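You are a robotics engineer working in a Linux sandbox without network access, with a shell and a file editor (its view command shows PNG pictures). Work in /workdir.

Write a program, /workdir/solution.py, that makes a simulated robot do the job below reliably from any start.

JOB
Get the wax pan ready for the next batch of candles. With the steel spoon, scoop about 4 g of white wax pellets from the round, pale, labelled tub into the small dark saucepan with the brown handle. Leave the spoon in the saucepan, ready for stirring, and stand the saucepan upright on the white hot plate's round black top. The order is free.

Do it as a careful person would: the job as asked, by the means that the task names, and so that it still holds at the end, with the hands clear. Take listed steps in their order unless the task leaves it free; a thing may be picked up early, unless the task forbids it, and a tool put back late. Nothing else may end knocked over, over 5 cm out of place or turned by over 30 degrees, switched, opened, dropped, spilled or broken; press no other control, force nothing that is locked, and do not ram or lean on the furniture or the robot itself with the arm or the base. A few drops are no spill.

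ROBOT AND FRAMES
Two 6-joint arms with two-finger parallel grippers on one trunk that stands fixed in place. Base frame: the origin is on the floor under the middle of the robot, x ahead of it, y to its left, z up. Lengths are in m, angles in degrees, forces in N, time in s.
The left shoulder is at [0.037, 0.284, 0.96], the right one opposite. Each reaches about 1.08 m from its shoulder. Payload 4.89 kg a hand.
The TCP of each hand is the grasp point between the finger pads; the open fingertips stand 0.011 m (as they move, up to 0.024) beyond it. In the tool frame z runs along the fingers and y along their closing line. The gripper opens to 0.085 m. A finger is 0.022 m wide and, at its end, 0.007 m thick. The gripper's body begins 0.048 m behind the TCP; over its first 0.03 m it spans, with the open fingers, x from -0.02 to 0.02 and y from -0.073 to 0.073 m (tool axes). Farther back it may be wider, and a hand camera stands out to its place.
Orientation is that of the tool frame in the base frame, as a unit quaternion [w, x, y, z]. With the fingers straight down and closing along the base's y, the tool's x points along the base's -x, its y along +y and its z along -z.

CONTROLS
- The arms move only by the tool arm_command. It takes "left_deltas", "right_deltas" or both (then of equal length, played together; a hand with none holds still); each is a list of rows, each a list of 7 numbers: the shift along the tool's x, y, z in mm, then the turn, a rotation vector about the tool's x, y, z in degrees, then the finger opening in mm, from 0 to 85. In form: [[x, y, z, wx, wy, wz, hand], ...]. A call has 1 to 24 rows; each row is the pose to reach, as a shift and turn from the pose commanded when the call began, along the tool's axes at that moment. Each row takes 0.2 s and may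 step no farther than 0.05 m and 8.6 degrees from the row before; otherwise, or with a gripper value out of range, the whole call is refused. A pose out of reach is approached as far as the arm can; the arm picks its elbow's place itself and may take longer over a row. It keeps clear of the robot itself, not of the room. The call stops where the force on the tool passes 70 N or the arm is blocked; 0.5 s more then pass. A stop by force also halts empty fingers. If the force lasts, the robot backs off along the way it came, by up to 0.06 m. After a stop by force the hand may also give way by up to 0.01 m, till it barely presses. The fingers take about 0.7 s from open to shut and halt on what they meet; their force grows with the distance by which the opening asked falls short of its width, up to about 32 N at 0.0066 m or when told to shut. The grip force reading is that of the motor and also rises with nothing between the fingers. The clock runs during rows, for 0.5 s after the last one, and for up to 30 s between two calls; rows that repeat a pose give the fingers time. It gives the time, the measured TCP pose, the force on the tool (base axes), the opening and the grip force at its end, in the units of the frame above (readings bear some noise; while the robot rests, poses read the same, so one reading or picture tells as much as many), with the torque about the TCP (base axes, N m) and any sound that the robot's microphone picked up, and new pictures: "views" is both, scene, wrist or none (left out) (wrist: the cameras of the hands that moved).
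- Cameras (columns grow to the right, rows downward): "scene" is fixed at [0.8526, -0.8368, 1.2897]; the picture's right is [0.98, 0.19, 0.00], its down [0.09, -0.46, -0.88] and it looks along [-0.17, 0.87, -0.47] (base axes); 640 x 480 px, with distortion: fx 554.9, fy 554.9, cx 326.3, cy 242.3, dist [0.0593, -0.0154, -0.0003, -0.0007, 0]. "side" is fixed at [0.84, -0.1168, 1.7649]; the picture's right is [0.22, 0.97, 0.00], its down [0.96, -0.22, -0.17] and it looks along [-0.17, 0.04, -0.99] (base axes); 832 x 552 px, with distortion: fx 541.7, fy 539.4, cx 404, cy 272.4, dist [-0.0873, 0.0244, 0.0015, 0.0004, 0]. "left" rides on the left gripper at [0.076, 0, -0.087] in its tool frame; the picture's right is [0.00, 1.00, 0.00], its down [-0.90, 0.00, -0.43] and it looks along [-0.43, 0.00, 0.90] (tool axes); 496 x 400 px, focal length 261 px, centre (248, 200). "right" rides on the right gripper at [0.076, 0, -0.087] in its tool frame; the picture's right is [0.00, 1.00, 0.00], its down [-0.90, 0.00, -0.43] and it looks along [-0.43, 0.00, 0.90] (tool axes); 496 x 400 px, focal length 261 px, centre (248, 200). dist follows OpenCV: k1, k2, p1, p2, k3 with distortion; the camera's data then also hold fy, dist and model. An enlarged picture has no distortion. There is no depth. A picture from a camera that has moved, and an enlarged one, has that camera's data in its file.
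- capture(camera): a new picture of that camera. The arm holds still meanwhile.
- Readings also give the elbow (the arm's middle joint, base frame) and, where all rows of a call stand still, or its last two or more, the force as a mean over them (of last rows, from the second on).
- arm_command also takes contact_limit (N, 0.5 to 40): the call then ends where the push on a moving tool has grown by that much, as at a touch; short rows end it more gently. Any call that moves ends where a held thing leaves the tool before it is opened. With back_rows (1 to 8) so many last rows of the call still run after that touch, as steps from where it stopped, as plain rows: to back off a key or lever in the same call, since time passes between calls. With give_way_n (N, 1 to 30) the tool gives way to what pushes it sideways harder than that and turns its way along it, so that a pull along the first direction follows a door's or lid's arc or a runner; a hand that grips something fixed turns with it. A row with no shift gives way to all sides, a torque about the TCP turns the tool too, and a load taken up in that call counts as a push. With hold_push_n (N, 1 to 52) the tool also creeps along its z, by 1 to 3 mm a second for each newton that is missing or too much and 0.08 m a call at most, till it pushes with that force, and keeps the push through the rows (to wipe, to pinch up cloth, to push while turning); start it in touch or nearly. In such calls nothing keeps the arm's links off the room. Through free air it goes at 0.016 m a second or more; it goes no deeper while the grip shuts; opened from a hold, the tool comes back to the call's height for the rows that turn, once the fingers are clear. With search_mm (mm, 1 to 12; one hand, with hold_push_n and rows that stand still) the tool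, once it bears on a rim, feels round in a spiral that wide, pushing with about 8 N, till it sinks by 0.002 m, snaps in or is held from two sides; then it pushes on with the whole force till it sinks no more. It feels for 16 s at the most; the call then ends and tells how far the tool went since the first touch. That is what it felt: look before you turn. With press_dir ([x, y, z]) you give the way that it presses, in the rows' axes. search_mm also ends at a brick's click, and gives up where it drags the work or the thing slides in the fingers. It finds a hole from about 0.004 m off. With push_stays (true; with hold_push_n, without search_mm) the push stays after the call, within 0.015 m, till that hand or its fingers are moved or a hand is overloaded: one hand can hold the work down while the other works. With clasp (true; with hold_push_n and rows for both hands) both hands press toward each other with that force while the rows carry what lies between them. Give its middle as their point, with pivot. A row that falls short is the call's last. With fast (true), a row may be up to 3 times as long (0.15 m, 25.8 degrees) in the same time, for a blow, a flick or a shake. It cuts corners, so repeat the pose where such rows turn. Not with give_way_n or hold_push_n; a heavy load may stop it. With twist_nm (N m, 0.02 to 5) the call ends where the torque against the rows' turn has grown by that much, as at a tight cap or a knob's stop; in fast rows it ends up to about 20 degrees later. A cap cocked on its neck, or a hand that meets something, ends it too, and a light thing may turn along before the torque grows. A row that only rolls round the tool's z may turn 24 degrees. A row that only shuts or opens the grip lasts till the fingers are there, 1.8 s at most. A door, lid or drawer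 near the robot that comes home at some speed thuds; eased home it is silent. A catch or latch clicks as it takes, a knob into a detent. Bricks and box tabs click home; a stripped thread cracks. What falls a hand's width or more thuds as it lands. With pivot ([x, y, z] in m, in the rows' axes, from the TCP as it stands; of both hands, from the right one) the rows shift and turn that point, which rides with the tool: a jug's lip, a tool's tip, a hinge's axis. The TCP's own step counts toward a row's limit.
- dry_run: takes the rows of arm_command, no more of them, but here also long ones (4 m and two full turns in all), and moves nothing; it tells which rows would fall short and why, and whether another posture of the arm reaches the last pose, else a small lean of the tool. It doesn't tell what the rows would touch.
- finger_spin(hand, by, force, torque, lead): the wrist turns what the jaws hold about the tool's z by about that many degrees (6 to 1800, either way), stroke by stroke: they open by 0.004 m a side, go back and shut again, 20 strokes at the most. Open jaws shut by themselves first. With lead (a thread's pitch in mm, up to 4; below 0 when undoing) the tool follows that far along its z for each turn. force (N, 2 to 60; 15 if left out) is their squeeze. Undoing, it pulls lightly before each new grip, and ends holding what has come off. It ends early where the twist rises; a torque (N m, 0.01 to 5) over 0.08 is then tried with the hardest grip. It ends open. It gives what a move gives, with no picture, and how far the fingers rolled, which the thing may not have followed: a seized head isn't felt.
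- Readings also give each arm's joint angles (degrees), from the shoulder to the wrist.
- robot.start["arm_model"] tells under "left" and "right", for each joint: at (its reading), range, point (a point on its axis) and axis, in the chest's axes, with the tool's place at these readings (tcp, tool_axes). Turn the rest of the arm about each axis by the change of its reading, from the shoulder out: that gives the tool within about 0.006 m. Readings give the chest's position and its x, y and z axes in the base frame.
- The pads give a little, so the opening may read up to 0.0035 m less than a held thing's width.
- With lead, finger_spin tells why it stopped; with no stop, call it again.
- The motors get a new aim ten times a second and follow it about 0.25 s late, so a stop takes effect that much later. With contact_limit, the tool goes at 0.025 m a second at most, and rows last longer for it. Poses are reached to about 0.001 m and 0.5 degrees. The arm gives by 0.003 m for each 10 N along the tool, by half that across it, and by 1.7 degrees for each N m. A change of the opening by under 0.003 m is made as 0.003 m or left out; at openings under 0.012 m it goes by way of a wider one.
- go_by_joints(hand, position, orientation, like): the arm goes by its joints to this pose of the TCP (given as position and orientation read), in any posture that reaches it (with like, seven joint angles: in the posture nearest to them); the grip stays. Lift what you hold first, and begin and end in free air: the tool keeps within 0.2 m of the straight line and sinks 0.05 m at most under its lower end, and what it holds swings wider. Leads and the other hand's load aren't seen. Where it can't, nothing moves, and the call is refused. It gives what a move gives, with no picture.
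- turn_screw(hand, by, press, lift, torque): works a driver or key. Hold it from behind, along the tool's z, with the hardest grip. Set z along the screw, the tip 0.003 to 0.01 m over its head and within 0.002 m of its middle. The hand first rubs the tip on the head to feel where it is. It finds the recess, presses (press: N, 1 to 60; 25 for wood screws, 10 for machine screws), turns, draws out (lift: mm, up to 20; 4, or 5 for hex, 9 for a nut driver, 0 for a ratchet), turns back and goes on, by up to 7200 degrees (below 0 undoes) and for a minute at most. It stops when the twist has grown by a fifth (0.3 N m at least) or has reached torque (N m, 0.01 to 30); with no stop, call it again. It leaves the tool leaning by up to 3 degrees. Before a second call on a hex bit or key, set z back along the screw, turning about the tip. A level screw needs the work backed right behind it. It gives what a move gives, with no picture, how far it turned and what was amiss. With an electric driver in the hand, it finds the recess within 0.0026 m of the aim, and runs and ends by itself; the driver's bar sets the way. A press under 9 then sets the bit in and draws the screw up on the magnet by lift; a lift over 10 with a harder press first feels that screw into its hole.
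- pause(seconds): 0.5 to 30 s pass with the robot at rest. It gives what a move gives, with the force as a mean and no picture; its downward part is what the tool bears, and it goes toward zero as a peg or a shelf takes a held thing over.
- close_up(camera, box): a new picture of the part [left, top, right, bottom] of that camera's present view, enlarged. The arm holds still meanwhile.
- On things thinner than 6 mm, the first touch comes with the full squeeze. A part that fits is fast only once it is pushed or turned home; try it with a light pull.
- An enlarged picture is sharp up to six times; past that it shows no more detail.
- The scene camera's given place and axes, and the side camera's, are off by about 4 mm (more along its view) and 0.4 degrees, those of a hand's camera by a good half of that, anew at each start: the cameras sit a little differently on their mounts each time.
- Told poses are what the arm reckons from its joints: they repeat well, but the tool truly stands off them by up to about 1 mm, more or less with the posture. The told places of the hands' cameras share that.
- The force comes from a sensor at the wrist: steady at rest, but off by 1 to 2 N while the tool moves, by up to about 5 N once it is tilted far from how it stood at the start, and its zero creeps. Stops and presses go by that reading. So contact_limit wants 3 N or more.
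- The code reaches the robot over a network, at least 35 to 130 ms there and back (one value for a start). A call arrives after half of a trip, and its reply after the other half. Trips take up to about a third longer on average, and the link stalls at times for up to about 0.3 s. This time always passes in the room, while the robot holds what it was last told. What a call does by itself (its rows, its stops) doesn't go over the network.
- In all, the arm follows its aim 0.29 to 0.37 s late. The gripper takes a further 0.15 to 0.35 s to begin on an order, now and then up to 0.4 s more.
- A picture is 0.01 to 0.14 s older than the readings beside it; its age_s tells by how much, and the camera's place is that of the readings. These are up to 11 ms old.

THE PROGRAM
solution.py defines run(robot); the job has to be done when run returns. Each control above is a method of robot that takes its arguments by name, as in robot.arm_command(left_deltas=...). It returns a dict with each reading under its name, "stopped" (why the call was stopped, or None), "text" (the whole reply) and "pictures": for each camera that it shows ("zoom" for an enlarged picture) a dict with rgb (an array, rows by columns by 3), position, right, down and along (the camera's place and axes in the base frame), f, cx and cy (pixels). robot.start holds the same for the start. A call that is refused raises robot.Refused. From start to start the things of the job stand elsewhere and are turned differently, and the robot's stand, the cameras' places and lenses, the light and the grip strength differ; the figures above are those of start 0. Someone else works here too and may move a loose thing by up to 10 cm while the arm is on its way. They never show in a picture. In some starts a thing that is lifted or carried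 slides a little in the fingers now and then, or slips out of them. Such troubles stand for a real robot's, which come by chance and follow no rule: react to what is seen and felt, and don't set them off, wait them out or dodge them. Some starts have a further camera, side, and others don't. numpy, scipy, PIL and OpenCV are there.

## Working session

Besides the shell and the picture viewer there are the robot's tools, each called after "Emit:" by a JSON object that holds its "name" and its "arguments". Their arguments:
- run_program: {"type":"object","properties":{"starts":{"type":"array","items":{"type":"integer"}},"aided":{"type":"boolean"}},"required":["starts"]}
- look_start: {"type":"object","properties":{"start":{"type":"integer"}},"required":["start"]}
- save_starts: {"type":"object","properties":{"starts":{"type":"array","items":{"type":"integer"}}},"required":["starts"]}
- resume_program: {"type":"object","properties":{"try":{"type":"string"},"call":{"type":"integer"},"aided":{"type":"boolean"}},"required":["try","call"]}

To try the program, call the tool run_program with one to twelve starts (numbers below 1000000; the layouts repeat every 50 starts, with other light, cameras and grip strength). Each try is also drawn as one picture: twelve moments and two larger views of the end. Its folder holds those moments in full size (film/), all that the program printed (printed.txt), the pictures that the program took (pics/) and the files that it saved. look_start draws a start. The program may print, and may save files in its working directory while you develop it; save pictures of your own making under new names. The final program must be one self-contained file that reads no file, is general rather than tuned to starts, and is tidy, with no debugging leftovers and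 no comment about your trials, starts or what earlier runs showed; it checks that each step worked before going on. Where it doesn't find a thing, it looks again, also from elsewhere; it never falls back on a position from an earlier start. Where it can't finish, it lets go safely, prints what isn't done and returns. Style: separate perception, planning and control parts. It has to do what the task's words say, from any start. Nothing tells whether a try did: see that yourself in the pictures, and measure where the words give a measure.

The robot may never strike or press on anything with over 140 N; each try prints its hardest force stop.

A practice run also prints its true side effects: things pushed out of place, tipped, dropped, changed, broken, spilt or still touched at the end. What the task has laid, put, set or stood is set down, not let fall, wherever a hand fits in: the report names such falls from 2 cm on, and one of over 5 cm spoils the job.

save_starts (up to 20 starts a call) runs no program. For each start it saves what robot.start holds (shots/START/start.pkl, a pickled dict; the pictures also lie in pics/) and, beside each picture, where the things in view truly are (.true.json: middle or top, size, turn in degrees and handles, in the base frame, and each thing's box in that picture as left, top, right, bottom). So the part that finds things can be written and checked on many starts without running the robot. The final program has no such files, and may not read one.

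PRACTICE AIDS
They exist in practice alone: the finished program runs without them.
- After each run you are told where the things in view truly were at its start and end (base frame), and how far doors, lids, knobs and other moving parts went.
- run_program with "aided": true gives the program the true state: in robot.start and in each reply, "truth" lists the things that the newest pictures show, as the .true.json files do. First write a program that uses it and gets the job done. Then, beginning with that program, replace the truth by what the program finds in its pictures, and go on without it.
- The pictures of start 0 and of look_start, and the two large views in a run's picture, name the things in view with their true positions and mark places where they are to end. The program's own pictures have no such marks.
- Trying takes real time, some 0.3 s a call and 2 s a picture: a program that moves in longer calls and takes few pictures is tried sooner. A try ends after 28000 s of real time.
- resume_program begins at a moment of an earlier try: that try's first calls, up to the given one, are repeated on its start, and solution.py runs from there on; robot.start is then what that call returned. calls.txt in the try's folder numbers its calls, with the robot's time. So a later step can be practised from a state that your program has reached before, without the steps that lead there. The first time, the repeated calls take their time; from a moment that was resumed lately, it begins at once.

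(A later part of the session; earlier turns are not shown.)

```bash
cd /workdir && cat src/e_planning.py
```

```text
SPOON_OPENING, PAN_OPENING, WIDE_OPEN = 0.026, 0.045, 0.085
LOW, HIGH = 0.012, 0.09
OTHER = {'left': 'right', 'right': 'left'}

# Upright cylinders (x, y, radius, height) that cover each thing, in its own frame.
SOLIDS = {
    'tub': [(0, 0, 0.056, TUB_HEIGHT)],
    'pan': [(0, 0, 0.05, PAN_HEIGHT)] + [(x, 0, 0.014, 0.066) for x in np.arange(0.06, 0.17, 0.02)],
    'plate': [(0, 0, 0.105, PLATE_HEIGHT)],
    'spoon': [(0, 0, 0.024, 0.002)] + [(-x, 0, 0.011, 0.004) for x in np.arange(0.035, 0.15, 0.015)],
}
NO_SOLID = np.array([[9.0, 9.0, 0, 0]])

# Ways of the spoon's tip: distance past the vessel's middle, height over the table, pitch.
CARRYING_PITCH = 27
STROKE = [(-0.005, 0.04, 60), (0.005, 0.011, 58), (0.038, 0.012, 43), (0.041, 0.03, 33),
          (0.042, 0.05, CARRYING_PITCH), (0.03, 0.11, CARRYING_PITCH)]
SHED = [(0.015, 0.12, CARRYING_PITCH), (0.012, 0.084, 35), (0, 0.076, 60), (-0.005, 0.075, 80)]
DIP = [(0.02, 0.1, CARRYING_PITCH), (0.022, 0.05, 30), (0.022, 0.026, 33)]
LAY = [DIP[-1], (0.033, 0.02, 37), (0.033, 0.007, 33)]


def solids_of(name, frames):
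    """A thing's cylinders (x, y, radius, top) in the base frame, for one pose or several."""
    shape = np.array(SOLIDS[name])
    tops = transform(frames, shape[:, [0, 1, 3]])
    radii = np.broadcast_to(shape[:, 2], tops.shape[:-1])
    return np.stack([tops[..., 0], tops[..., 1], radii, tops[..., 2]], -1).reshape(-1, 4)


def plan_gap(a, b):
    """The least distance between two sets of cylinders, seen from above."""
    return (length(a[:, None, :2] - b[:, :2]) - a[:, None, 2] - b[:, 2]).min()


def ball_gap(a, b):
    """The least distance between two sets of balls."""
    a, b = a[..., :, None, :], b[..., None, :, :]
    return (length(a[..., :3] - b[..., :3]) - a[..., 3] - b[..., 3]).min()


# Off the table the spoon can only be pinched by the edges of its neck, where it may twist. For the work,
# the left hand tilts it up that way and the right one takes the handle's flat faces from behind.
FIRM_GRIP = pose((-0.096, 0, -0.003), pitch=80.5) @ pose((0, 0, -0.0235), yaw=90)


def edge_grip(spoon, at, lean=0, roll=0, turn=0):
    """The tool in the spoon's frame, pinching the edges from above at this x."""
    spot = pose((at, 0, np.interp(at, SPOON_EDGE[:, 0], SPOON_EDGE[:, 2])), roll=180 * face_down(spoon) + roll)
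    return spot @ pose(pitch=-lean, roll=180) @ pose((0, 0, -0.011), turn)


def grounded(frame):
    """The tool's pose, raised if its fingertips, opened for the spoon, would be below the table top."""
    corners = np.array(list(product((-0.011, 0.011), (-0.02, 0.02), (0.023,))))
    return raised(frame, max(0, TABLE - transform(frame, corners)[:, 2].min()))


def descent(tool):
    """The way down to a pinch from above; its last stretch runs along the fingers."""
    return [raised(backed(tool, 0.03), 0.06), backed(tool, 0.03), tool]


def lies_flat(spoon):
    return abs(pitch_of(spoon)) < 12 and spoon[2, 3] < TABLE + 0.02


def stands_in(spoon, pan):
    return length((place(spoon) - place(pan))[:2]) < PAN_RADIUS and spoon[2, 3] < pan[2, 3] + PAN_HEIGHT


def swing_clear(yaw, pan):
    """How far a spoon in the pan has to be swung from this direction to leave room at the pan's handle."""
    across = wrap(yaw - yaw_of(pan))
    return np.clip(across, -100, 100) - across


def sliding_grip(lean, flipped):
    """The tool in the pan's frame, pinching the handle from above."""
    return pose(handle_point(0.1) + 0.004 * UP, pitch=lean) @ DOWN @ pose(yaw=180 * flipped)


CARRYING_GRIP = pose(handle_point(0.084), pitch=58) @ DOWN @ pose((0, 0, -0.002))


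# The left tool's pose beside the tub, x along the stroke, where its open fingertips keep the tub from sliding.
BACKSTOP = pose((0.07, 0, 0.04), pitch=45) @ DOWN


def tip_frames(vessel, yaw, way):
    """Poses of the spoon's tip along a way through a tub or pan."""
    return [pose(place(vessel) + out * heading(yaw) + height * UP, yaw, pitch) for out, height, pitch in way]


def shedding_pitch(share, steepest):
    """A pitch at which this share of a full load or more stays on the spoon, beyond the steepest it has borne."""
    return max(np.interp(share, (0.7, 0.9), (47, 43)), steepest + 4)


def camera_poses(eye, target, slopes):
    """Tool poses, all round the line of sight, that show the target at these slopes in the picture."""
    sight = unit(target - eye)
    for slope, roll in product(slopes, range(0, 360, 15)):
        aim = Rotation.align_vectors([sight], [unit(np.r_[slope, 1] @ CAMERA_AXES)])[0]
        frame = pose(eye)
        frame[:3, :3] = (Rotation.from_rotvec(sight * roll, degrees=True) * aim).as_matrix()
        yield frame @ inverse(CAMERA)


def orbited(frame, target, by):
    """The tool's pose after a turn about the target that shifts its camera by about this much."""
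    sight = place(frame @ CAMERA) - target
    turn = pose(target)
    turn[:3, :3] = Rotation.align_vectors([unit(sight + by)], [unit(sight)])[0].as_matrix()
    return turn @ shifted(frame, -target)


class Planner:
    """Chooses grips and paths that the arms reach and that keep clear of the things and of each other."""

    def __init__(self, start, things):
        self.reach = {side: Reach(start, side) for side in OTHER}
        self.things = things
        self.table = None
        self.spoon_hold = FIRM_GRIP
        self.necks = [-0.044, -0.056]

    # ---- Clearance ---------------------------------------------------------

    def solids(self, *skipped):
        return np.concatenate([NO_SOLID] + [
            solids_of(name, frame) for name, frame in self.things.items() if name not in skipped])

    def on_table(self, point):
        return cv2.pointPolygonTest(self.table, (float(point[0]), float(point[1])), True)

    def balls(self, side, path, opening):
        hand = hand_balls(opening)
        radii = np.broadcast_to(hand[:, 3:], (len(path), len(hand), 1))
        placed = np.concatenate([transform(path, hand[:, :3]), radii], -1)
        return np.concatenate([placed, self.reach[side].solve(path)[1]], 1)

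    def clearance(self, side, path, opening, *skipped, other=None):
        """The least distance of the arm from what it must not touch; nearness to its own limits counts too."""
        path, reach = np.asarray(path), self.reach[side]
        balls = self.balls(side, path, opening)
        limits = [reach.slack(reach.solve(path)[0]) / 500, 3 * ball_gap(balls[:, :-5], balls[:, -3:]) - 0.007]
        balls, solids = balls.reshape(-1, 4), self.solids(*skipped)
        aside = np.maximum(length(balls[:, None, :2] - solids[:, :2]) - solids[:, 2], 0)
        above = np.maximum(balls[:, None, 2] - solids[:, 3], 0)
        bulky = balls[balls[:, 3] > 0.014]
        gaps = [*limits, np.hypot(aside, above) - balls[:, 3:], bulky[:, 2] - bulky[:, 3] - TABLE]
        if other is not None:
            others = self.balls(OTHER[side], np.reshape(other, (-1, 4, 4)), PAN_OPENING)
            gaps.append(ball_gap(balls, others) - 0.02)
        return min(gap.min() for gap in gaps)

    def clear(self, *args, margin=0.008, **options):
        return self.clearance(*args, **options) >= margin

    # ---- Moves through free air --------------------------------------------

    def transit(self, side, a, b, opening, other, level=False):
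        """A clear path from a to b, over the things if need be; level keeps a held spoon from swaying."""
        reach = self.reach[side]
        join = (lambda p, q: through([p, q], 0.025, 6)) if level else reach.swing
        room = max(self.clearance(side, [a], opening, other=other), -0.015)
        room = min(room, max(self.clearance(side, [b], opening, other=other), 0)) - 0.004
        roll = reach.roll(b) - reach.roll(a)
        ends = [(a, b)] if level else [(a, b), (a @ pose(yaw=roll), b), (a, b @ pose(yaw=-roll))]
        for margin, rolled, height, pull in product((0.02, 0.008), ends, (0, 0.2, 0.27, 0.34), (0, 0.15, 0.3)):
            tops = [raised(end, max(0, TABLE + height - end[2, 3])) for end in (a, *rolled, b)]
            inner = [shifted(top, pull * (reach.base - place(top)) * (1, 1, 0)) for top in tops[1:3]]
            stops = [a, tops[0], *inner, tops[3], b]
            legs = [join(p, q)[1:] for p, q in zip(stops, stops[1:]) if not np.allclose(p, q)]
            path = np.concatenate([a[None], *legs])
            if self.clear(side, path, opening, other=other, margin=min(margin, room)):
                return path
        return None

    def rest(self, side, now):
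        """A pose out of the way on the arm's own side, with the wrist rolled as it is now."""
        reach = self.reach[side]
        spot = reach.base * (1, 1.4, 1) + (0.46, 0, 0.14)
        roll = np.clip(reach.roll(now), -140, 140)
        options = [pose(spot, yaw) @ DOWN for yaw in range(0, 360, 10)]
        return min(options, key=lambda frame: abs(reach.roll(frame) - roll))

    def survey_poses(self, side):
        """High poses from which a hand's camera sees the table, in pairs for its near and far part."""
        out = np.sign(self.reach[side].base[1])
        return [[pose((x + ahead, y * out, 1.26), pitch=pitch) @ DOWN @ inverse(CAMERA)
                 for ahead, pitch in ((0, 8), (0.065, -10))] for x, y in ((0.66, 0.19), (0.66, 0.38), (0.58, 0.04))]

    def viewpoints(self, side, target, near, other, spread=0.0):
        """Three poses, this far around one spot, that look down on the target; little wrist roll from near."""
        reach = self.reach[side]
        roll = reach.roll(near)
        for aside in (0, 35, 70):
            home, options = bearing(reach.base - target) - aside * np.sign(reach.base[1]), []
            for back in np.array([0.18, 0.24, 0.3, 0.36]) - 2 * spread:
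                frames = camera_poses(target + 0.28 * UP + back * heading(home), target, [(0, -0.33)])
                options += [(back + abs(reach.roll(frame) - roll) / 600, frame) for frame in frames]
            for frame in cheapest(options):
                frames = [orbited(frame, target, spread * heading(home + way)) for way in (120, 0, -120)]
                if self.clear(side, frames, WIDE_OPEN, other=other, margin=0.015):
                    return frames
        return None

    # ---- The spoon ---------------------------------------------------------

    def can_pick(self, side, tool):
        return self.clear(side, through(descent(grounded(tool)), 0.02), SPOON_OPENING, 'spoon', margin=0.005)

    def can_take(self, spoon):
        """Whether the right hand can take the faces of the handle, and lift the spoon, from this pose."""
        path = [backed(spoon @ FIRM_GRIP, by) for by in (0, 0.07)]
        return self.clear('right', [*path, *raised(path, 0.1)], SPOON_OPENING, 'spoon', margin=0.005)

    def offering(self, spoon, leans=(0, 15, -15)):
        """The left hand's grip on the lying spoon, and the tilted pose in which the right one can take it."""
        for lean in leans if lies_flat(spoon) else ():
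            grip = edge_grip(spoon, self.necks[0], lean)
            if not self.can_pick('left', spoon @ grip):
                continue
            for pitch, turn in product((35, 50), (0, -20, 20)):
                tilt = (pitch - 19, 180) if face_down(spoon) else (pitch, 0)
                offered = pose((*spoon[:2, 3], TABLE + 0.027), yaw_of(spoon) + turn, *tilt)
                giving = [backed(offered @ grip, by) for by in (0.005, 0.07)]
                if self.clear('left', giving, SPOON_OPENING, 'spoon') and self.can_take(offered):
                    return grip, offered
        return None

    def picks(self, spoon, rolls):
        """For each hand, either way round, the plainest grip with which it can pick the spoon up."""
        for side, turn in product(('right', 'left'), (0, 180)):
            grips = (edge_grip(spoon, at, lean, roll, turn) for roll, lean, at in product(
                rolls, (0, 15, -15, 30, -30), self.necks + [-0.08, -0.1, -0.12]))
            grip = first(grip for grip in grips if self.can_pick(side, spoon @ grip))
            if grip is not None:
                yield side, grip

    def parking(self, spoon):
        """Hand, grip and the spoon's way to bare table from which the left hand can offer it."""
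        ways = self.parking_ways(spoon)
        for rolls, leans, play in (((0,), (0,), 0.012), ((0, 7, -7, 14, -14), (0, 15, -15), 0.006)):
            picks = list(self.picks(spoon, rolls))
            for way in ways if picks else ():
                if all(self.offering(way[-1] @ pose((0, off, 0), roll=roll), leans)
                       for off, roll in product((-play, play, 0), (-5, 5))):
                    for side, grip in picks:
                        path = [grounded(frame @ grip) for frame in through(way[1:], 0.02)]
                        if self.clear(side, path, SPOON_OPENING, 'spoon', margin=0.005):
                            return side, grip, way
        return None

    def parking_ways(self, spoon):
        """The spoon's ways to places on bare table: first those that stay low, clear of things and of the edge."""
        others, flat, plate = self.solids('spoon'), lies_flat(spoon), place(self.things['plate'])

        def room(*frames):
            return min(0.008, plan_gap(solids_of('spoon', through(frames, 0.02)), others))

        steps = [spoon] + [shifted(spoon, far * heading(way)) for far in (0.02, 0.04) for way in range(0, 360, 30)]
        steps = [step for step in steps if flat and room(spoon, step) >= room(spoon) and room(step) >= 0.008]
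        lying = spoon if flat else raised(SPOON_LIE, TABLE) @ pose(roll=180 * face_down(spoon))
        options = []
        for x, y, yaw in product(np.arange(0.56, plate[0] - 0.07, 0.02), np.arange(-0.3, plate[1] + 0.23, 0.03),
                                 (40, 65, 90, 115)):
            spot = pose((x, y, lying[2, 3]), yaw, pitch_of(lying), roll_of(lying))
            shape = solids_of('spoon', spot)
            inside = min(map(self.on_table, shape))
            if inside > 0.035 and plan_gap(shape, others) > 0.02:
                cost = apart(spot, spoon) / 2 + abs(yaw - 80) / 600 - 3 * min(inside, 0.1)
                options.append((cost + 0.3, [spoon, *raised([spoon, spot], HIGH), spot]))
                step = first(step for step in steps if room(step, spot) >= 0.008)
                if step is not None:
                    options.append((cost, [spoon, *raised([spoon, step, spot], LOW), spot]))
        return cheapest(options)

    def spoon_lane(self):
        """The stretch of table that the spoon needs for a low way, if only the pan bars that."""
        def low_way():
            parking = self.parking(spoon)
            return parking[2] if parking and apart(*parking[2][:2]) < 2 * LOW else None

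        spoon = self.things['spoon']
        if self.offering(spoon) or low_way():
            return NO_SOLID
        pan = self.things.pop('pan')
        way = low_way()
        self.things['pan'] = pan
        if way is None:
            return NO_SOLID
        return np.r_[solids_of('spoon', through(way, 0.02)), [[*place(way[-1] @ SPOON_MIDDLE)[:2], 0.06, 0]]]

    def by_tip(self, frames, step=0.01, turn=5.0):
        """The tool's path that takes the held spoon's tip through the frames."""
        return through(frames, step, turn) @ inverse(SPOON_TIP) @ self.spoon_hold

    def over(self, vessel, yaw):
        """The tool's pose with the spoon above a vessel, whose rim its camera then sees."""
        return self.by_tip(tip_frames(vessel, yaw, [(0.015, 0.135, CARRYING_PITCH)]))[0]

    def scoop(self, yaw):
        """The way down into the tub and the stroke through the pellets."""
        tub = self.things['tub']
        down = [STROKE[-1], (STROKE[0][0], 0.07, STROKE[0][2]), STROKE[0]]
        return (self.by_tip(tip_frames(tub, yaw, down), 0.015, 8),
                self.by_tip(tip_frames(tub, yaw, STROKE), 0.005, 3))

    def steadying(self, yaw):
        """The left hand's way down to the side of the tub toward which a stroke pushes it."""
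        return through(descent(pose(place(self.things['tub']), yaw) @ BACKSTOP), 0.015)

    def inspecting(self, yaw):
        """Three poses of the left hand that look into the spoon's bowl over the tub."""
        return [pose(place(self.things['tub']), yaw) @ shifted(BACKSTOP, (0.045, aside, 0.15))
                for aside in (-0.035, 0, 0.035)]

    def scoop_yaw(self, used=()):
        """A direction through fresh pellets that leaves room for both hands."""
        def cost(yaw):
            return sum(max(0, 1 - abs(yaw - old) / 50) for old in used) + abs(yaw - 100) / 300

        def fits(yaw):
            right = np.array([self.over(self.things['tub'], yaw), *np.concatenate(self.scoop(yaw))])
            left = [*self.inspecting(yaw), *self.steadying(yaw)]
            return (self.clear('right', right, 0.01, 'tub')
                    and self.clear('left', left, PAN_OPENING, 'tub', other=right[::3]))

        return first(filter(fits, sorted(range(-30, 151, 10), key=cost)))

    def shedding(self, yaw, pitch):
        """The path that tips the spoon this far over the tub."""
        full = np.array(SHED)
        pitches = np.r_[full[full[:, 2] < pitch, 2], pitch]
        way = np.stack([np.interp(pitches, full[:, 2], column) for column in full.T], -1)
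        return self.by_tip(tip_frames(self.things['tub'], yaw, way), 0.01, 4)

    def serving(self, pan):
        """The spoon's direction, its handle well away from the pan's, and the paths that turn it over
        inside the pan, stand it against the rim and take the hand back."""
        yaws = [yaw for yaw in (75, 90, 60, 105, 45, 30, 120) if not swing_clear(yaw, pan)]
        for yaw, way in product(yaws, (1, -1)):
            dip = tip_frames(pan, yaw, DIP)
            turned = dip[-1] @ pose(roll=140 * way)
            lay = self.by_tip([turned] + tip_frames(pan, yaw, LAY), 0.006, 8.4)
            paths = self.by_tip(dip + [turned], 0.012, 8.4), lay, through([lay[-1], backed(lay[-1], 0.08)], 0.02)
            if self.clear('right', [self.over(pan, yaw), *np.concatenate(paths)], SPOON_OPENING, 'pan', 'spoon'):
                return yaw, paths
        return None

    def reseating(self, spoon):
        """Hand, grip and the turn about the pan's axis that takes the spoon in it away from the pan's handle."""
        pan = self.things['pan']
        swing = swing_clear(yaw_of(spoon), pan)
        for at, lean, side, turn in product((-0.1, -0.12), (0, 15, 30, -15), ('right', 'left'), (0, 180)):
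            tool = spoon @ edge_grip(spoon, at, lean, turn=turn)
            path = [swung(tool, place(pan), angle) for angle in np.linspace(0, swing, 9)]
            if self.clear(side, descent(tool) + path + descent(path[-1])[::-1], SPOON_OPENING, 'pan', 'spoon'):
                return side, inverse(spoon) @ tool, swing
        return None

    # ---- The pan -----------------------------------------------------------

    def carry_yaw(self, pan):
        """The handle's direction on the hot plate, if the left hand can carry the pan there."""
        return first(yaw for yaw in sorted(range(70, 250, 5), key=lambda yaw: abs(wrap(yaw - yaw_of(pan))))
                     if self.clear('left', through(self.carry(pan, yaw), 0.04) @ CARRYING_GRIP, PAN_OPENING,
                                   'pan', 'spoon'))

    def carry(self, pan, yaw):
        """The pan's poses: where it stands, just off the table, lifted, beside the hot plate, above it and on it."""
        goal = pose(place(self.things['plate']) + PLATE_HEIGHT * UP, yaw)
        way = through([raised(pan, goal[2, 3] + 0.025 - pan[2, 3]), raised(goal, 0.025)], 0.01)
        beside = way[np.abs(apart(way, way[-1]) - 0.14).argmin()]
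        return [pan, raised(pan, LOW), way[0], beside, way[-1], goal]

    def watching(self, pan, yaw, near):
        """A pose from which the right hand's camera sees the hot plate while the left hand carries the pan."""
        hand = through(self.carry(pan, yaw), 0.06, 20) @ CARRYING_GRIP
        return first(self.viewpoints('right', place(self.things['plate']), near, [hand, raised(hand, 0.08)]) or ())

    def pan_fits(self, pan, filled, play=0.0, lane=NO_SOLID):
        """Whether the remaining steps can be done with the pan here, or up to play off it."""
        if plan_gap(solids_of('pan', pan), lane) < 0.03:
            return False
        for off in ((play, play, 0), (play, -play, 0), (0, 0, 0)):
            moved = shifted(pan, off)
            if not filled and self.serving(moved) is None:
                return False
            if self.carry_yaw(moved) is None:
                return False
        return True

    def pan_slide(self, filled, busy, lane):
        """Hand, grip and the pan's path along the table to a place where the rest can be done.

        busy is the pose of the right hand, if that holds the spoon.
        """
        pan, plate = self.things['pan'], place(self.things['plate'])
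        goals = [pose((x, y, TABLE), yaw) for x, y, yaw in product(
            np.arange(0.56, plate[0] - 0.14, 0.02), np.arange(-0.12, 0.3, 0.02), (95, 110, 125))]
        goals.sort(key=lambda goal: apart(goal, pan) + abs(yaw_of(goal) - 110) / 400)
        others = self.solids('pan', *['spoon'] * filled)
        for play, goal in product((0.02, 0.01, 0.004), goals):
            if (self.on_table(place(goal)) > 0.06 + play and plan_gap(solids_of('pan', goal), others) > 0.03 + play
                    and self.pan_fits(goal, filled, play, lane)):
                slide = self.slide_to(goal, filled, busy)
                if slide:
                    return slide
        return None

    def slide_to(self, goal, filled, busy):
        pan, sides = self.things['pan'], list(OTHER) if busy is None else ['left']
        others = self.solids('pan', *['spoon'] * filled)
        room = min(0.025, plan_gap(solids_of('pan', pan), others) - 0.002)
        edge = min(0.065, self.on_table(place(pan)) - 0.002)
        short = wrap(yaw_of(goal) - yaw_of(pan))
        turntables = [place(pan), place(goal)] + [
            place(pan) + far * heading(way) for far in (0.05, 0.1, 0.16) for way in range(0, 360, 45)]
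        for spot, turn in product(turntables, (short, short - np.copysign(360, short))):
            turning = [pose(spot, yaw_of(pan) + share * turn) for share in np.linspace(0, 1, 4)]
            path = through([pan, *turning, goal], 0.01, 5)
            if self.on_table(spot) < edge or plan_gap(solids_of('pan', path), others) < room:
                continue
            for lean, side, flipped in product((0, 20, -20), sides, (False, True)):
                grip = sliding_grip(lean, flipped)
                hand = [raised(pan @ grip, 0.08), *(path @ grip), raised(goal @ grip, 0.08)]
                if self.clear(side, hand, PAN_OPENING, 'pan', 'spoon', other=busy):
                    return side, grip, path
        return None


def first(options):
    return next(iter(options), None)


def cheapest(options):
    """The second parts of (cost, option) pairs, by rising cost."""
    return [option for _, option in sorted(options, key=lambda pair: pair[0])]
```

```bash
cd /workdir && cat src/a_geometry.py src/b_shapes.py src/f_control.py
```

```text
"""Scoop about 4 g of wax pellets into the saucepan, leave the spoon in it and stand it on the hot plate.

Parts: geometry, shapes, perception, planning, control and the job itself.
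Poses are 4 x 4 matrices in the base frame; lengths are in metres, angles in degrees.
"""
from copy import copy
from itertools import product

import cv2
import numpy as np
from scipy import ndimage
from scipy.spatial.transform import Rotation


# =============================================================================
# Geometry
# =============================================================================

def pose(at=(0, 0, 0), yaw=0.0, pitch=0.0, roll=0.0):
    """A frame at a place; a positive pitch points its x axis downward."""
    frame = np.eye(4)
    frame[:3, :3] = Rotation.from_euler('ZYX', [yaw, pitch, roll], degrees=True).as_matrix()
    frame[:3, 3] = at
    return frame


def place(frame):
    return frame[..., :3, 3]


def bearing(vector):
    return np.degrees(np.arctan2(vector[1], vector[0]))


def yaw_of(frame):
    return bearing(frame[:3, 0])


def pitch_of(frame):
    return -np.degrees(np.arcsin(frame[2, 0]))


def roll_of(frame):
    return np.degrees(np.arctan2(frame[2, 1], frame[2, 2]))


def heading(yaw):
    yaw = np.radians(yaw)
    return np.stack([np.cos(yaw), np.sin(yaw), np.zeros_like(yaw)], -1)


def wrap(angle):
    return (angle + 180) % 360 - 180


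def length(vector):
    return np.linalg.norm(vector, axis=-1)


def unit(vector):
    return vector / np.maximum(length(vector), 1e-12)[..., None]


def dot(a, b):
    return np.sum(a * b, -1)


def inverse(frame):
    return np.linalg.inv(frame)


def transform(frames, points):
    """Points (n, 3) given in one frame or in each of several, in the outer frame."""
    return points @ np.swapaxes(frames[..., :3, :3], -1, -2) + frames[..., None, :3, 3]


def shifted(frame, by):
    return pose(by) @ frame


def raised(frame, by):
    return shifted(frame, (0, 0, by))


def backed(tool, by):
    """A tool's pose after drawing back along its fingers."""
    return tool @ pose((0, 0, -by))


def swung(frame, about, by):
    """The frame after a turn about the upright through a point."""
    return pose(about, by) @ shifted(frame, -about)


def turn_between(a, b):
    """Rotation vector (degrees) from a to b, in a's axes."""
    return Rotation.from_matrix(a[:3, :3].T @ b[:3, :3]).as_rotvec(degrees=True)


def apart(a, b):
    return length(place(a) - place(b))


def polyline(corners, step):
    """Evenly spaced points along straight lines through the corners."""
    run = np.r_[0, np.cumsum(length(np.diff(corners, axis=0)))]
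    return np.stack([np.interp(np.arange(0, run[-1], step), run, column) for column in corners.T], -1)


def through(frames, step=0.04, turn=8.0):
    """Evenly spaced poses along straight lines through the frames, the first included."""
    path = [frames[0][None]]
    for a, b in zip(frames, frames[1:]):
        spin = turn_between(a, b)
        count = max(1, int(np.ceil(max(apart(a, b) / step, length(spin) / turn))))
        share = np.linspace(0, 1, count + 1)[1:, None]
        leg = np.tile(np.eye(4), (count, 1, 1))
        leg[:, :3, :3] = a[:3, :3] @ Rotation.from_rotvec(share * spin, degrees=True).as_matrix()
        leg[:, :3, 3] = place(a) + share * (place(b) - place(a))
        path.append(leg)
    return np.concatenate(path)


# =============================================================================
# Shapes of the things and of the hand
# =============================================================================
# Tub, pan and hot plate have their frames at the middle of their undersides; the pan's x runs
# along its handle. The spoon's frame lies in the middle of the bowl's rim, x toward the tip.

TABLE = 0.76
UP = np.array([0.0, 0.0, 1.0])
DOWN = pose(pitch=180)

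TUB_RADIUS, TUB_HEIGHT, BED_HEIGHT = 0.056, 0.075, 0.029
PAN_RADIUS, PAN_HEIGHT, MELT_HEIGHT = 0.049, 0.055, 0.037
PLATE_RADIUS, PLATE_HEIGHT = 0.055, 0.066

BOWL_LENGTH, BOWL_WIDTH, BOWL_DEPTH = 0.051, 0.041, 0.009
SPOON_TIP = pose((BOWL_LENGTH / 2, 0, 0))
SPOON_MIDDLE = pose((-0.06, 0, 0))
SPOON_PINCH = np.array([-0.11, 0, 0])
SPOON_LIE = pose((0, 0, 0.0115))
# The spoon's edge from the handle's end to the tip: x, half width, z.
SPOON_EDGE = np.array([
    (-146, 2, -10.5), (-137, 4, -9.5), (-100, 6, -3), (-60, 7.1, 2.2), (-41, 5.4, 3.5), (-30, 6.5, 1.3),
    (-24.9, 7.9, 0), (-23, 10.6, 0), (-20.4, 13.5, 0), (-17.1, 16, 0), (-13.5, 17.9, 0), (-9.8, 19.2, 0),
    (-5.9, 20.1, 0), (0, 20.4, 0), (6, 19.7, 0), (9.9, 18.7, 0), (13.5, 17.1, 0), (17, 15, 0), (20, 12.4, 0),
    (22.4, 9.1, 0), (24.2, 5.5, 0), (25.2, 1, 0)]) / 1000
SPOON_SPINE = np.array([(x, 0, z) for x, z in (
    (-143, -10), (-128, -8), (-114, -5.5), (-100, -3), (-80, -0.5), (-60, 2.2), (-41, 3.5), (-20, -3.5),
    (0, -9), (23, -1))]) / 1000

CAMERA = pose((0.076, 0, -0.087))
CAMERA_AXES = np.array([[0, 1, 0], [-0.9026, 0, -0.4305], [-0.4305, 0, 0.9026]])
FINGER_LINE = 0.07  # below this slope a hand camera sees its own fingers


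def handle_point(radius):
    """The middle of the pan's handle at this distance from the pan's axis."""
    return np.array([radius, 0, 0.0455 + 0.11 * (radius - 0.068)])


def circle(radius, height, count=90):
    return radius * heading(np.linspace(0, 360, count, endpoint=False)) + height * UP


def face_down(spoon):
    return spoon[2, 2] < 0


def lying_at(spot):
    """The pose of a spoon that lies on the table with its middle under a spot."""
    return pose((*spot[:2], TABLE)) @ SPOON_LIE @ inverse(SPOON_MIDDLE)


def spoon_outline(start=-0.144):
    """Closed outline of the spoon from this x on, counter-clockwise seen from above."""
    side = polyline(SPOON_EDGE, 0.002)
    side = side[side[:, 0] >= start]
    return np.concatenate([side * (1, -1, 1), side[::-1]])


def plate_outline():
    """The hot plate's black disc, seen along x: its lower edge in front, its upper edge behind."""
    points = circle(PLATE_RADIUS, PLATE_HEIGHT)
    points[:, 2] -= np.interp(points[:, 0], (-0.008, 0.008), (0.01, 0.0015))
    return points


def pad_outline(gap):
    """The edges of the finger pads that a hand's own camera sees, in the tool frame."""
    corners = np.array([(-11, 0, -14), (-11, 0, 10.6), (11, 0, 10.6), (11, 6.8, 10.6), (11, 6.8, -26.6),
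                        (11, 1.3, -26.6), (11, 1.3, 5)]) / 1000
    pad = polyline(corners + (0, gap / 2, 0), 0.001)
    return np.concatenate([pad, pad * (1, -1, 1)])


OUTLINES = {
    'tub': circle(TUB_RADIUS, TUB_HEIGHT),
    'pan': circle(PAN_RADIUS, PAN_HEIGHT - 0.0015),
    'plate': plate_outline(),
    'spoon': spoon_outline(),
}
SPOON_HANDLE = OUTLINES['spoon'][OUTLINES['spoon'][:, 0] < -0.05]
RIMS = {'tub': (TUB_RADIUS, TUB_HEIGHT), 'pan': (PAN_RADIUS, PAN_HEIGHT)}


def hand_balls(opening):
    """Balls (x, y, z, radius) that cover the hand and its camera, in the tool frame."""
    half = opening / 2
    side = [(0, half + 0.003, 0.008, 0.011), (0, half + 0.006, -0.012, 0.013), (0, half + 0.016, -0.03, 0.016),
            (0, 0.038 + half / 2, -0.048, 0.015), (0, 0.053 + half / 8, -0.07, 0.017), (0, 0.036, -0.088, 0.02),
            (-0.053, 0.013, -0.097, 0.024)]
    middle = [(0, 0, -0.075, 0.03), (0, 0, -0.11, 0.04), (0, 0, -0.15, 0.042), (0, 0, -0.195, 0.045),
              (0.082, 0, -0.1, 0.03), (0.055, 0, -0.125, 0.018)]
    return np.concatenate([side, np.multiply(side, (1, -1, 1, 1)), middle])


# =============================================================================
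# Control
# =============================================================================

class Stuck(Exception):
    """The job can't go on."""


class Setback(Exception):
    """A thing isn't where it was thought to be: moved, missed or dropped, maybe near a known spot."""

    def __init__(self, name, what, near=None):
        super().__init__(f'The {name} {what}')
        self.name, self.near = name, near


class Arm:
    """One arm: follows paths of tool poses and takes pictures with its camera."""

    def __init__(self, robot, side, arms):
        self.robot, self.side, self.arms = robot, side, arms
        self.picture = robot.start['pictures'][side]
        self.holding = None
        self.read(robot.start)
        self.opening = min(self.gap, WIDE_OPEN)
        self.mount = mount_offset(self.picture, self.gap)

    @property
    def other(self):
        return self.arms[OTHER[self.side]]

    def read(self, reply):
        self.pose = pose(reply[self.side + '_position'])
        self.pose[:3, :3] = Rotation.from_quat(np.roll(reply[self.side + '_orientation'], -1)).as_matrix()
        self.gap = reply[self.side + '_opening']

    def ahead(self, by):
        return place(backed(self.pose, -by))

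    def send(self, frames, **options):
        """One call that takes the tool through the frames. Returns why it was stopped, if it was."""
        rows = [np.r_[1000 * place(inverse(self.pose) @ frame), turn_between(self.pose, frame),
                      1000 * self.opening].tolist() for frame in frames]
        reply = self.robot.arm_command(**{self.side + '_deltas': rows}, **options)
        for arm in (self, self.other):
            arm.read(reply)
            if arm.holding and (arm.gap < 0.0002 or f'{arm.side} hand): the held thing left' in str(reply['stopped'])):
                lost, arm.holding = arm.holding, None
                raise Setback(lost, 'slipped out of the fingers', arm.ahead(0.06))
        return reply['stopped']

    def follow(self, path, **options):
        """Run a path. Returns False if a touch ended it, which contact_limit has to allow."""
        path = list(path)
        if len(path) > 1 and self.is_at(path[0]):
            path.pop(0)
        while path:
            path = list(through([self.pose] + path, 0.049, 8.5)[1:])
            frames, path = path[:24], path[24:]
            stopped = self.send(frames, **options)
            if stopped and 'contact_limit' in options:
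                return False
            if stopped or not self.is_at(frames[-1], 0.012, 4):
                raise Stuck(f'the {self.side} arm was held up ({stopped or "it fell short"})')
        return True

    def is_at(self, frame, distance=0.002, angle=1.0):
        return apart(self.pose, frame) < distance and length(turn_between(self.pose, frame)) < angle

    def straight(self, goal, step=0.03, turn=8.0, **options):
        return self.follow(through([self.pose, goal], step, turn), **options)

    def feel(self, goal, force=4.0):
        """Go slowly toward the goal. Returns whether a touch ended the move."""
        return not self.straight(goal, 0.003, contact_limit=force)

    def grip(self, opening):
        self.opening, self.holding = opening, None
        self.send([self.pose] * 2)

    def view(self, picture):
        return View(picture, offset=self.pose[:3, :3] @ self.mount)

    def look(self):
        return self.view(self.robot.capture(camera=self.side)['pictures'][self.side])

    def close_up(self, point, width):
        """An enlarged picture that is this wide at the point."""
        x, y, depth = CAMERA_AXES @ transform(inverse(self.pose @ CAMERA), point[None])[0]
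        size = np.array(self.picture['rgb'].shape[1::-1])
        half = size / size[0] * min(self.picture['f'] * width / depth, size[0]) / 2
        middle = np.array([x, y]) * self.picture['f'] / depth + (self.picture['cx'], self.picture['cy'])
        middle = np.clip(middle, half, size - half)
        box = np.r_[middle - half, middle + half].astype(int).tolist()
        return self.view(self.robot.close_up(camera=self.side, box=box)['pictures']['zoom'])
```

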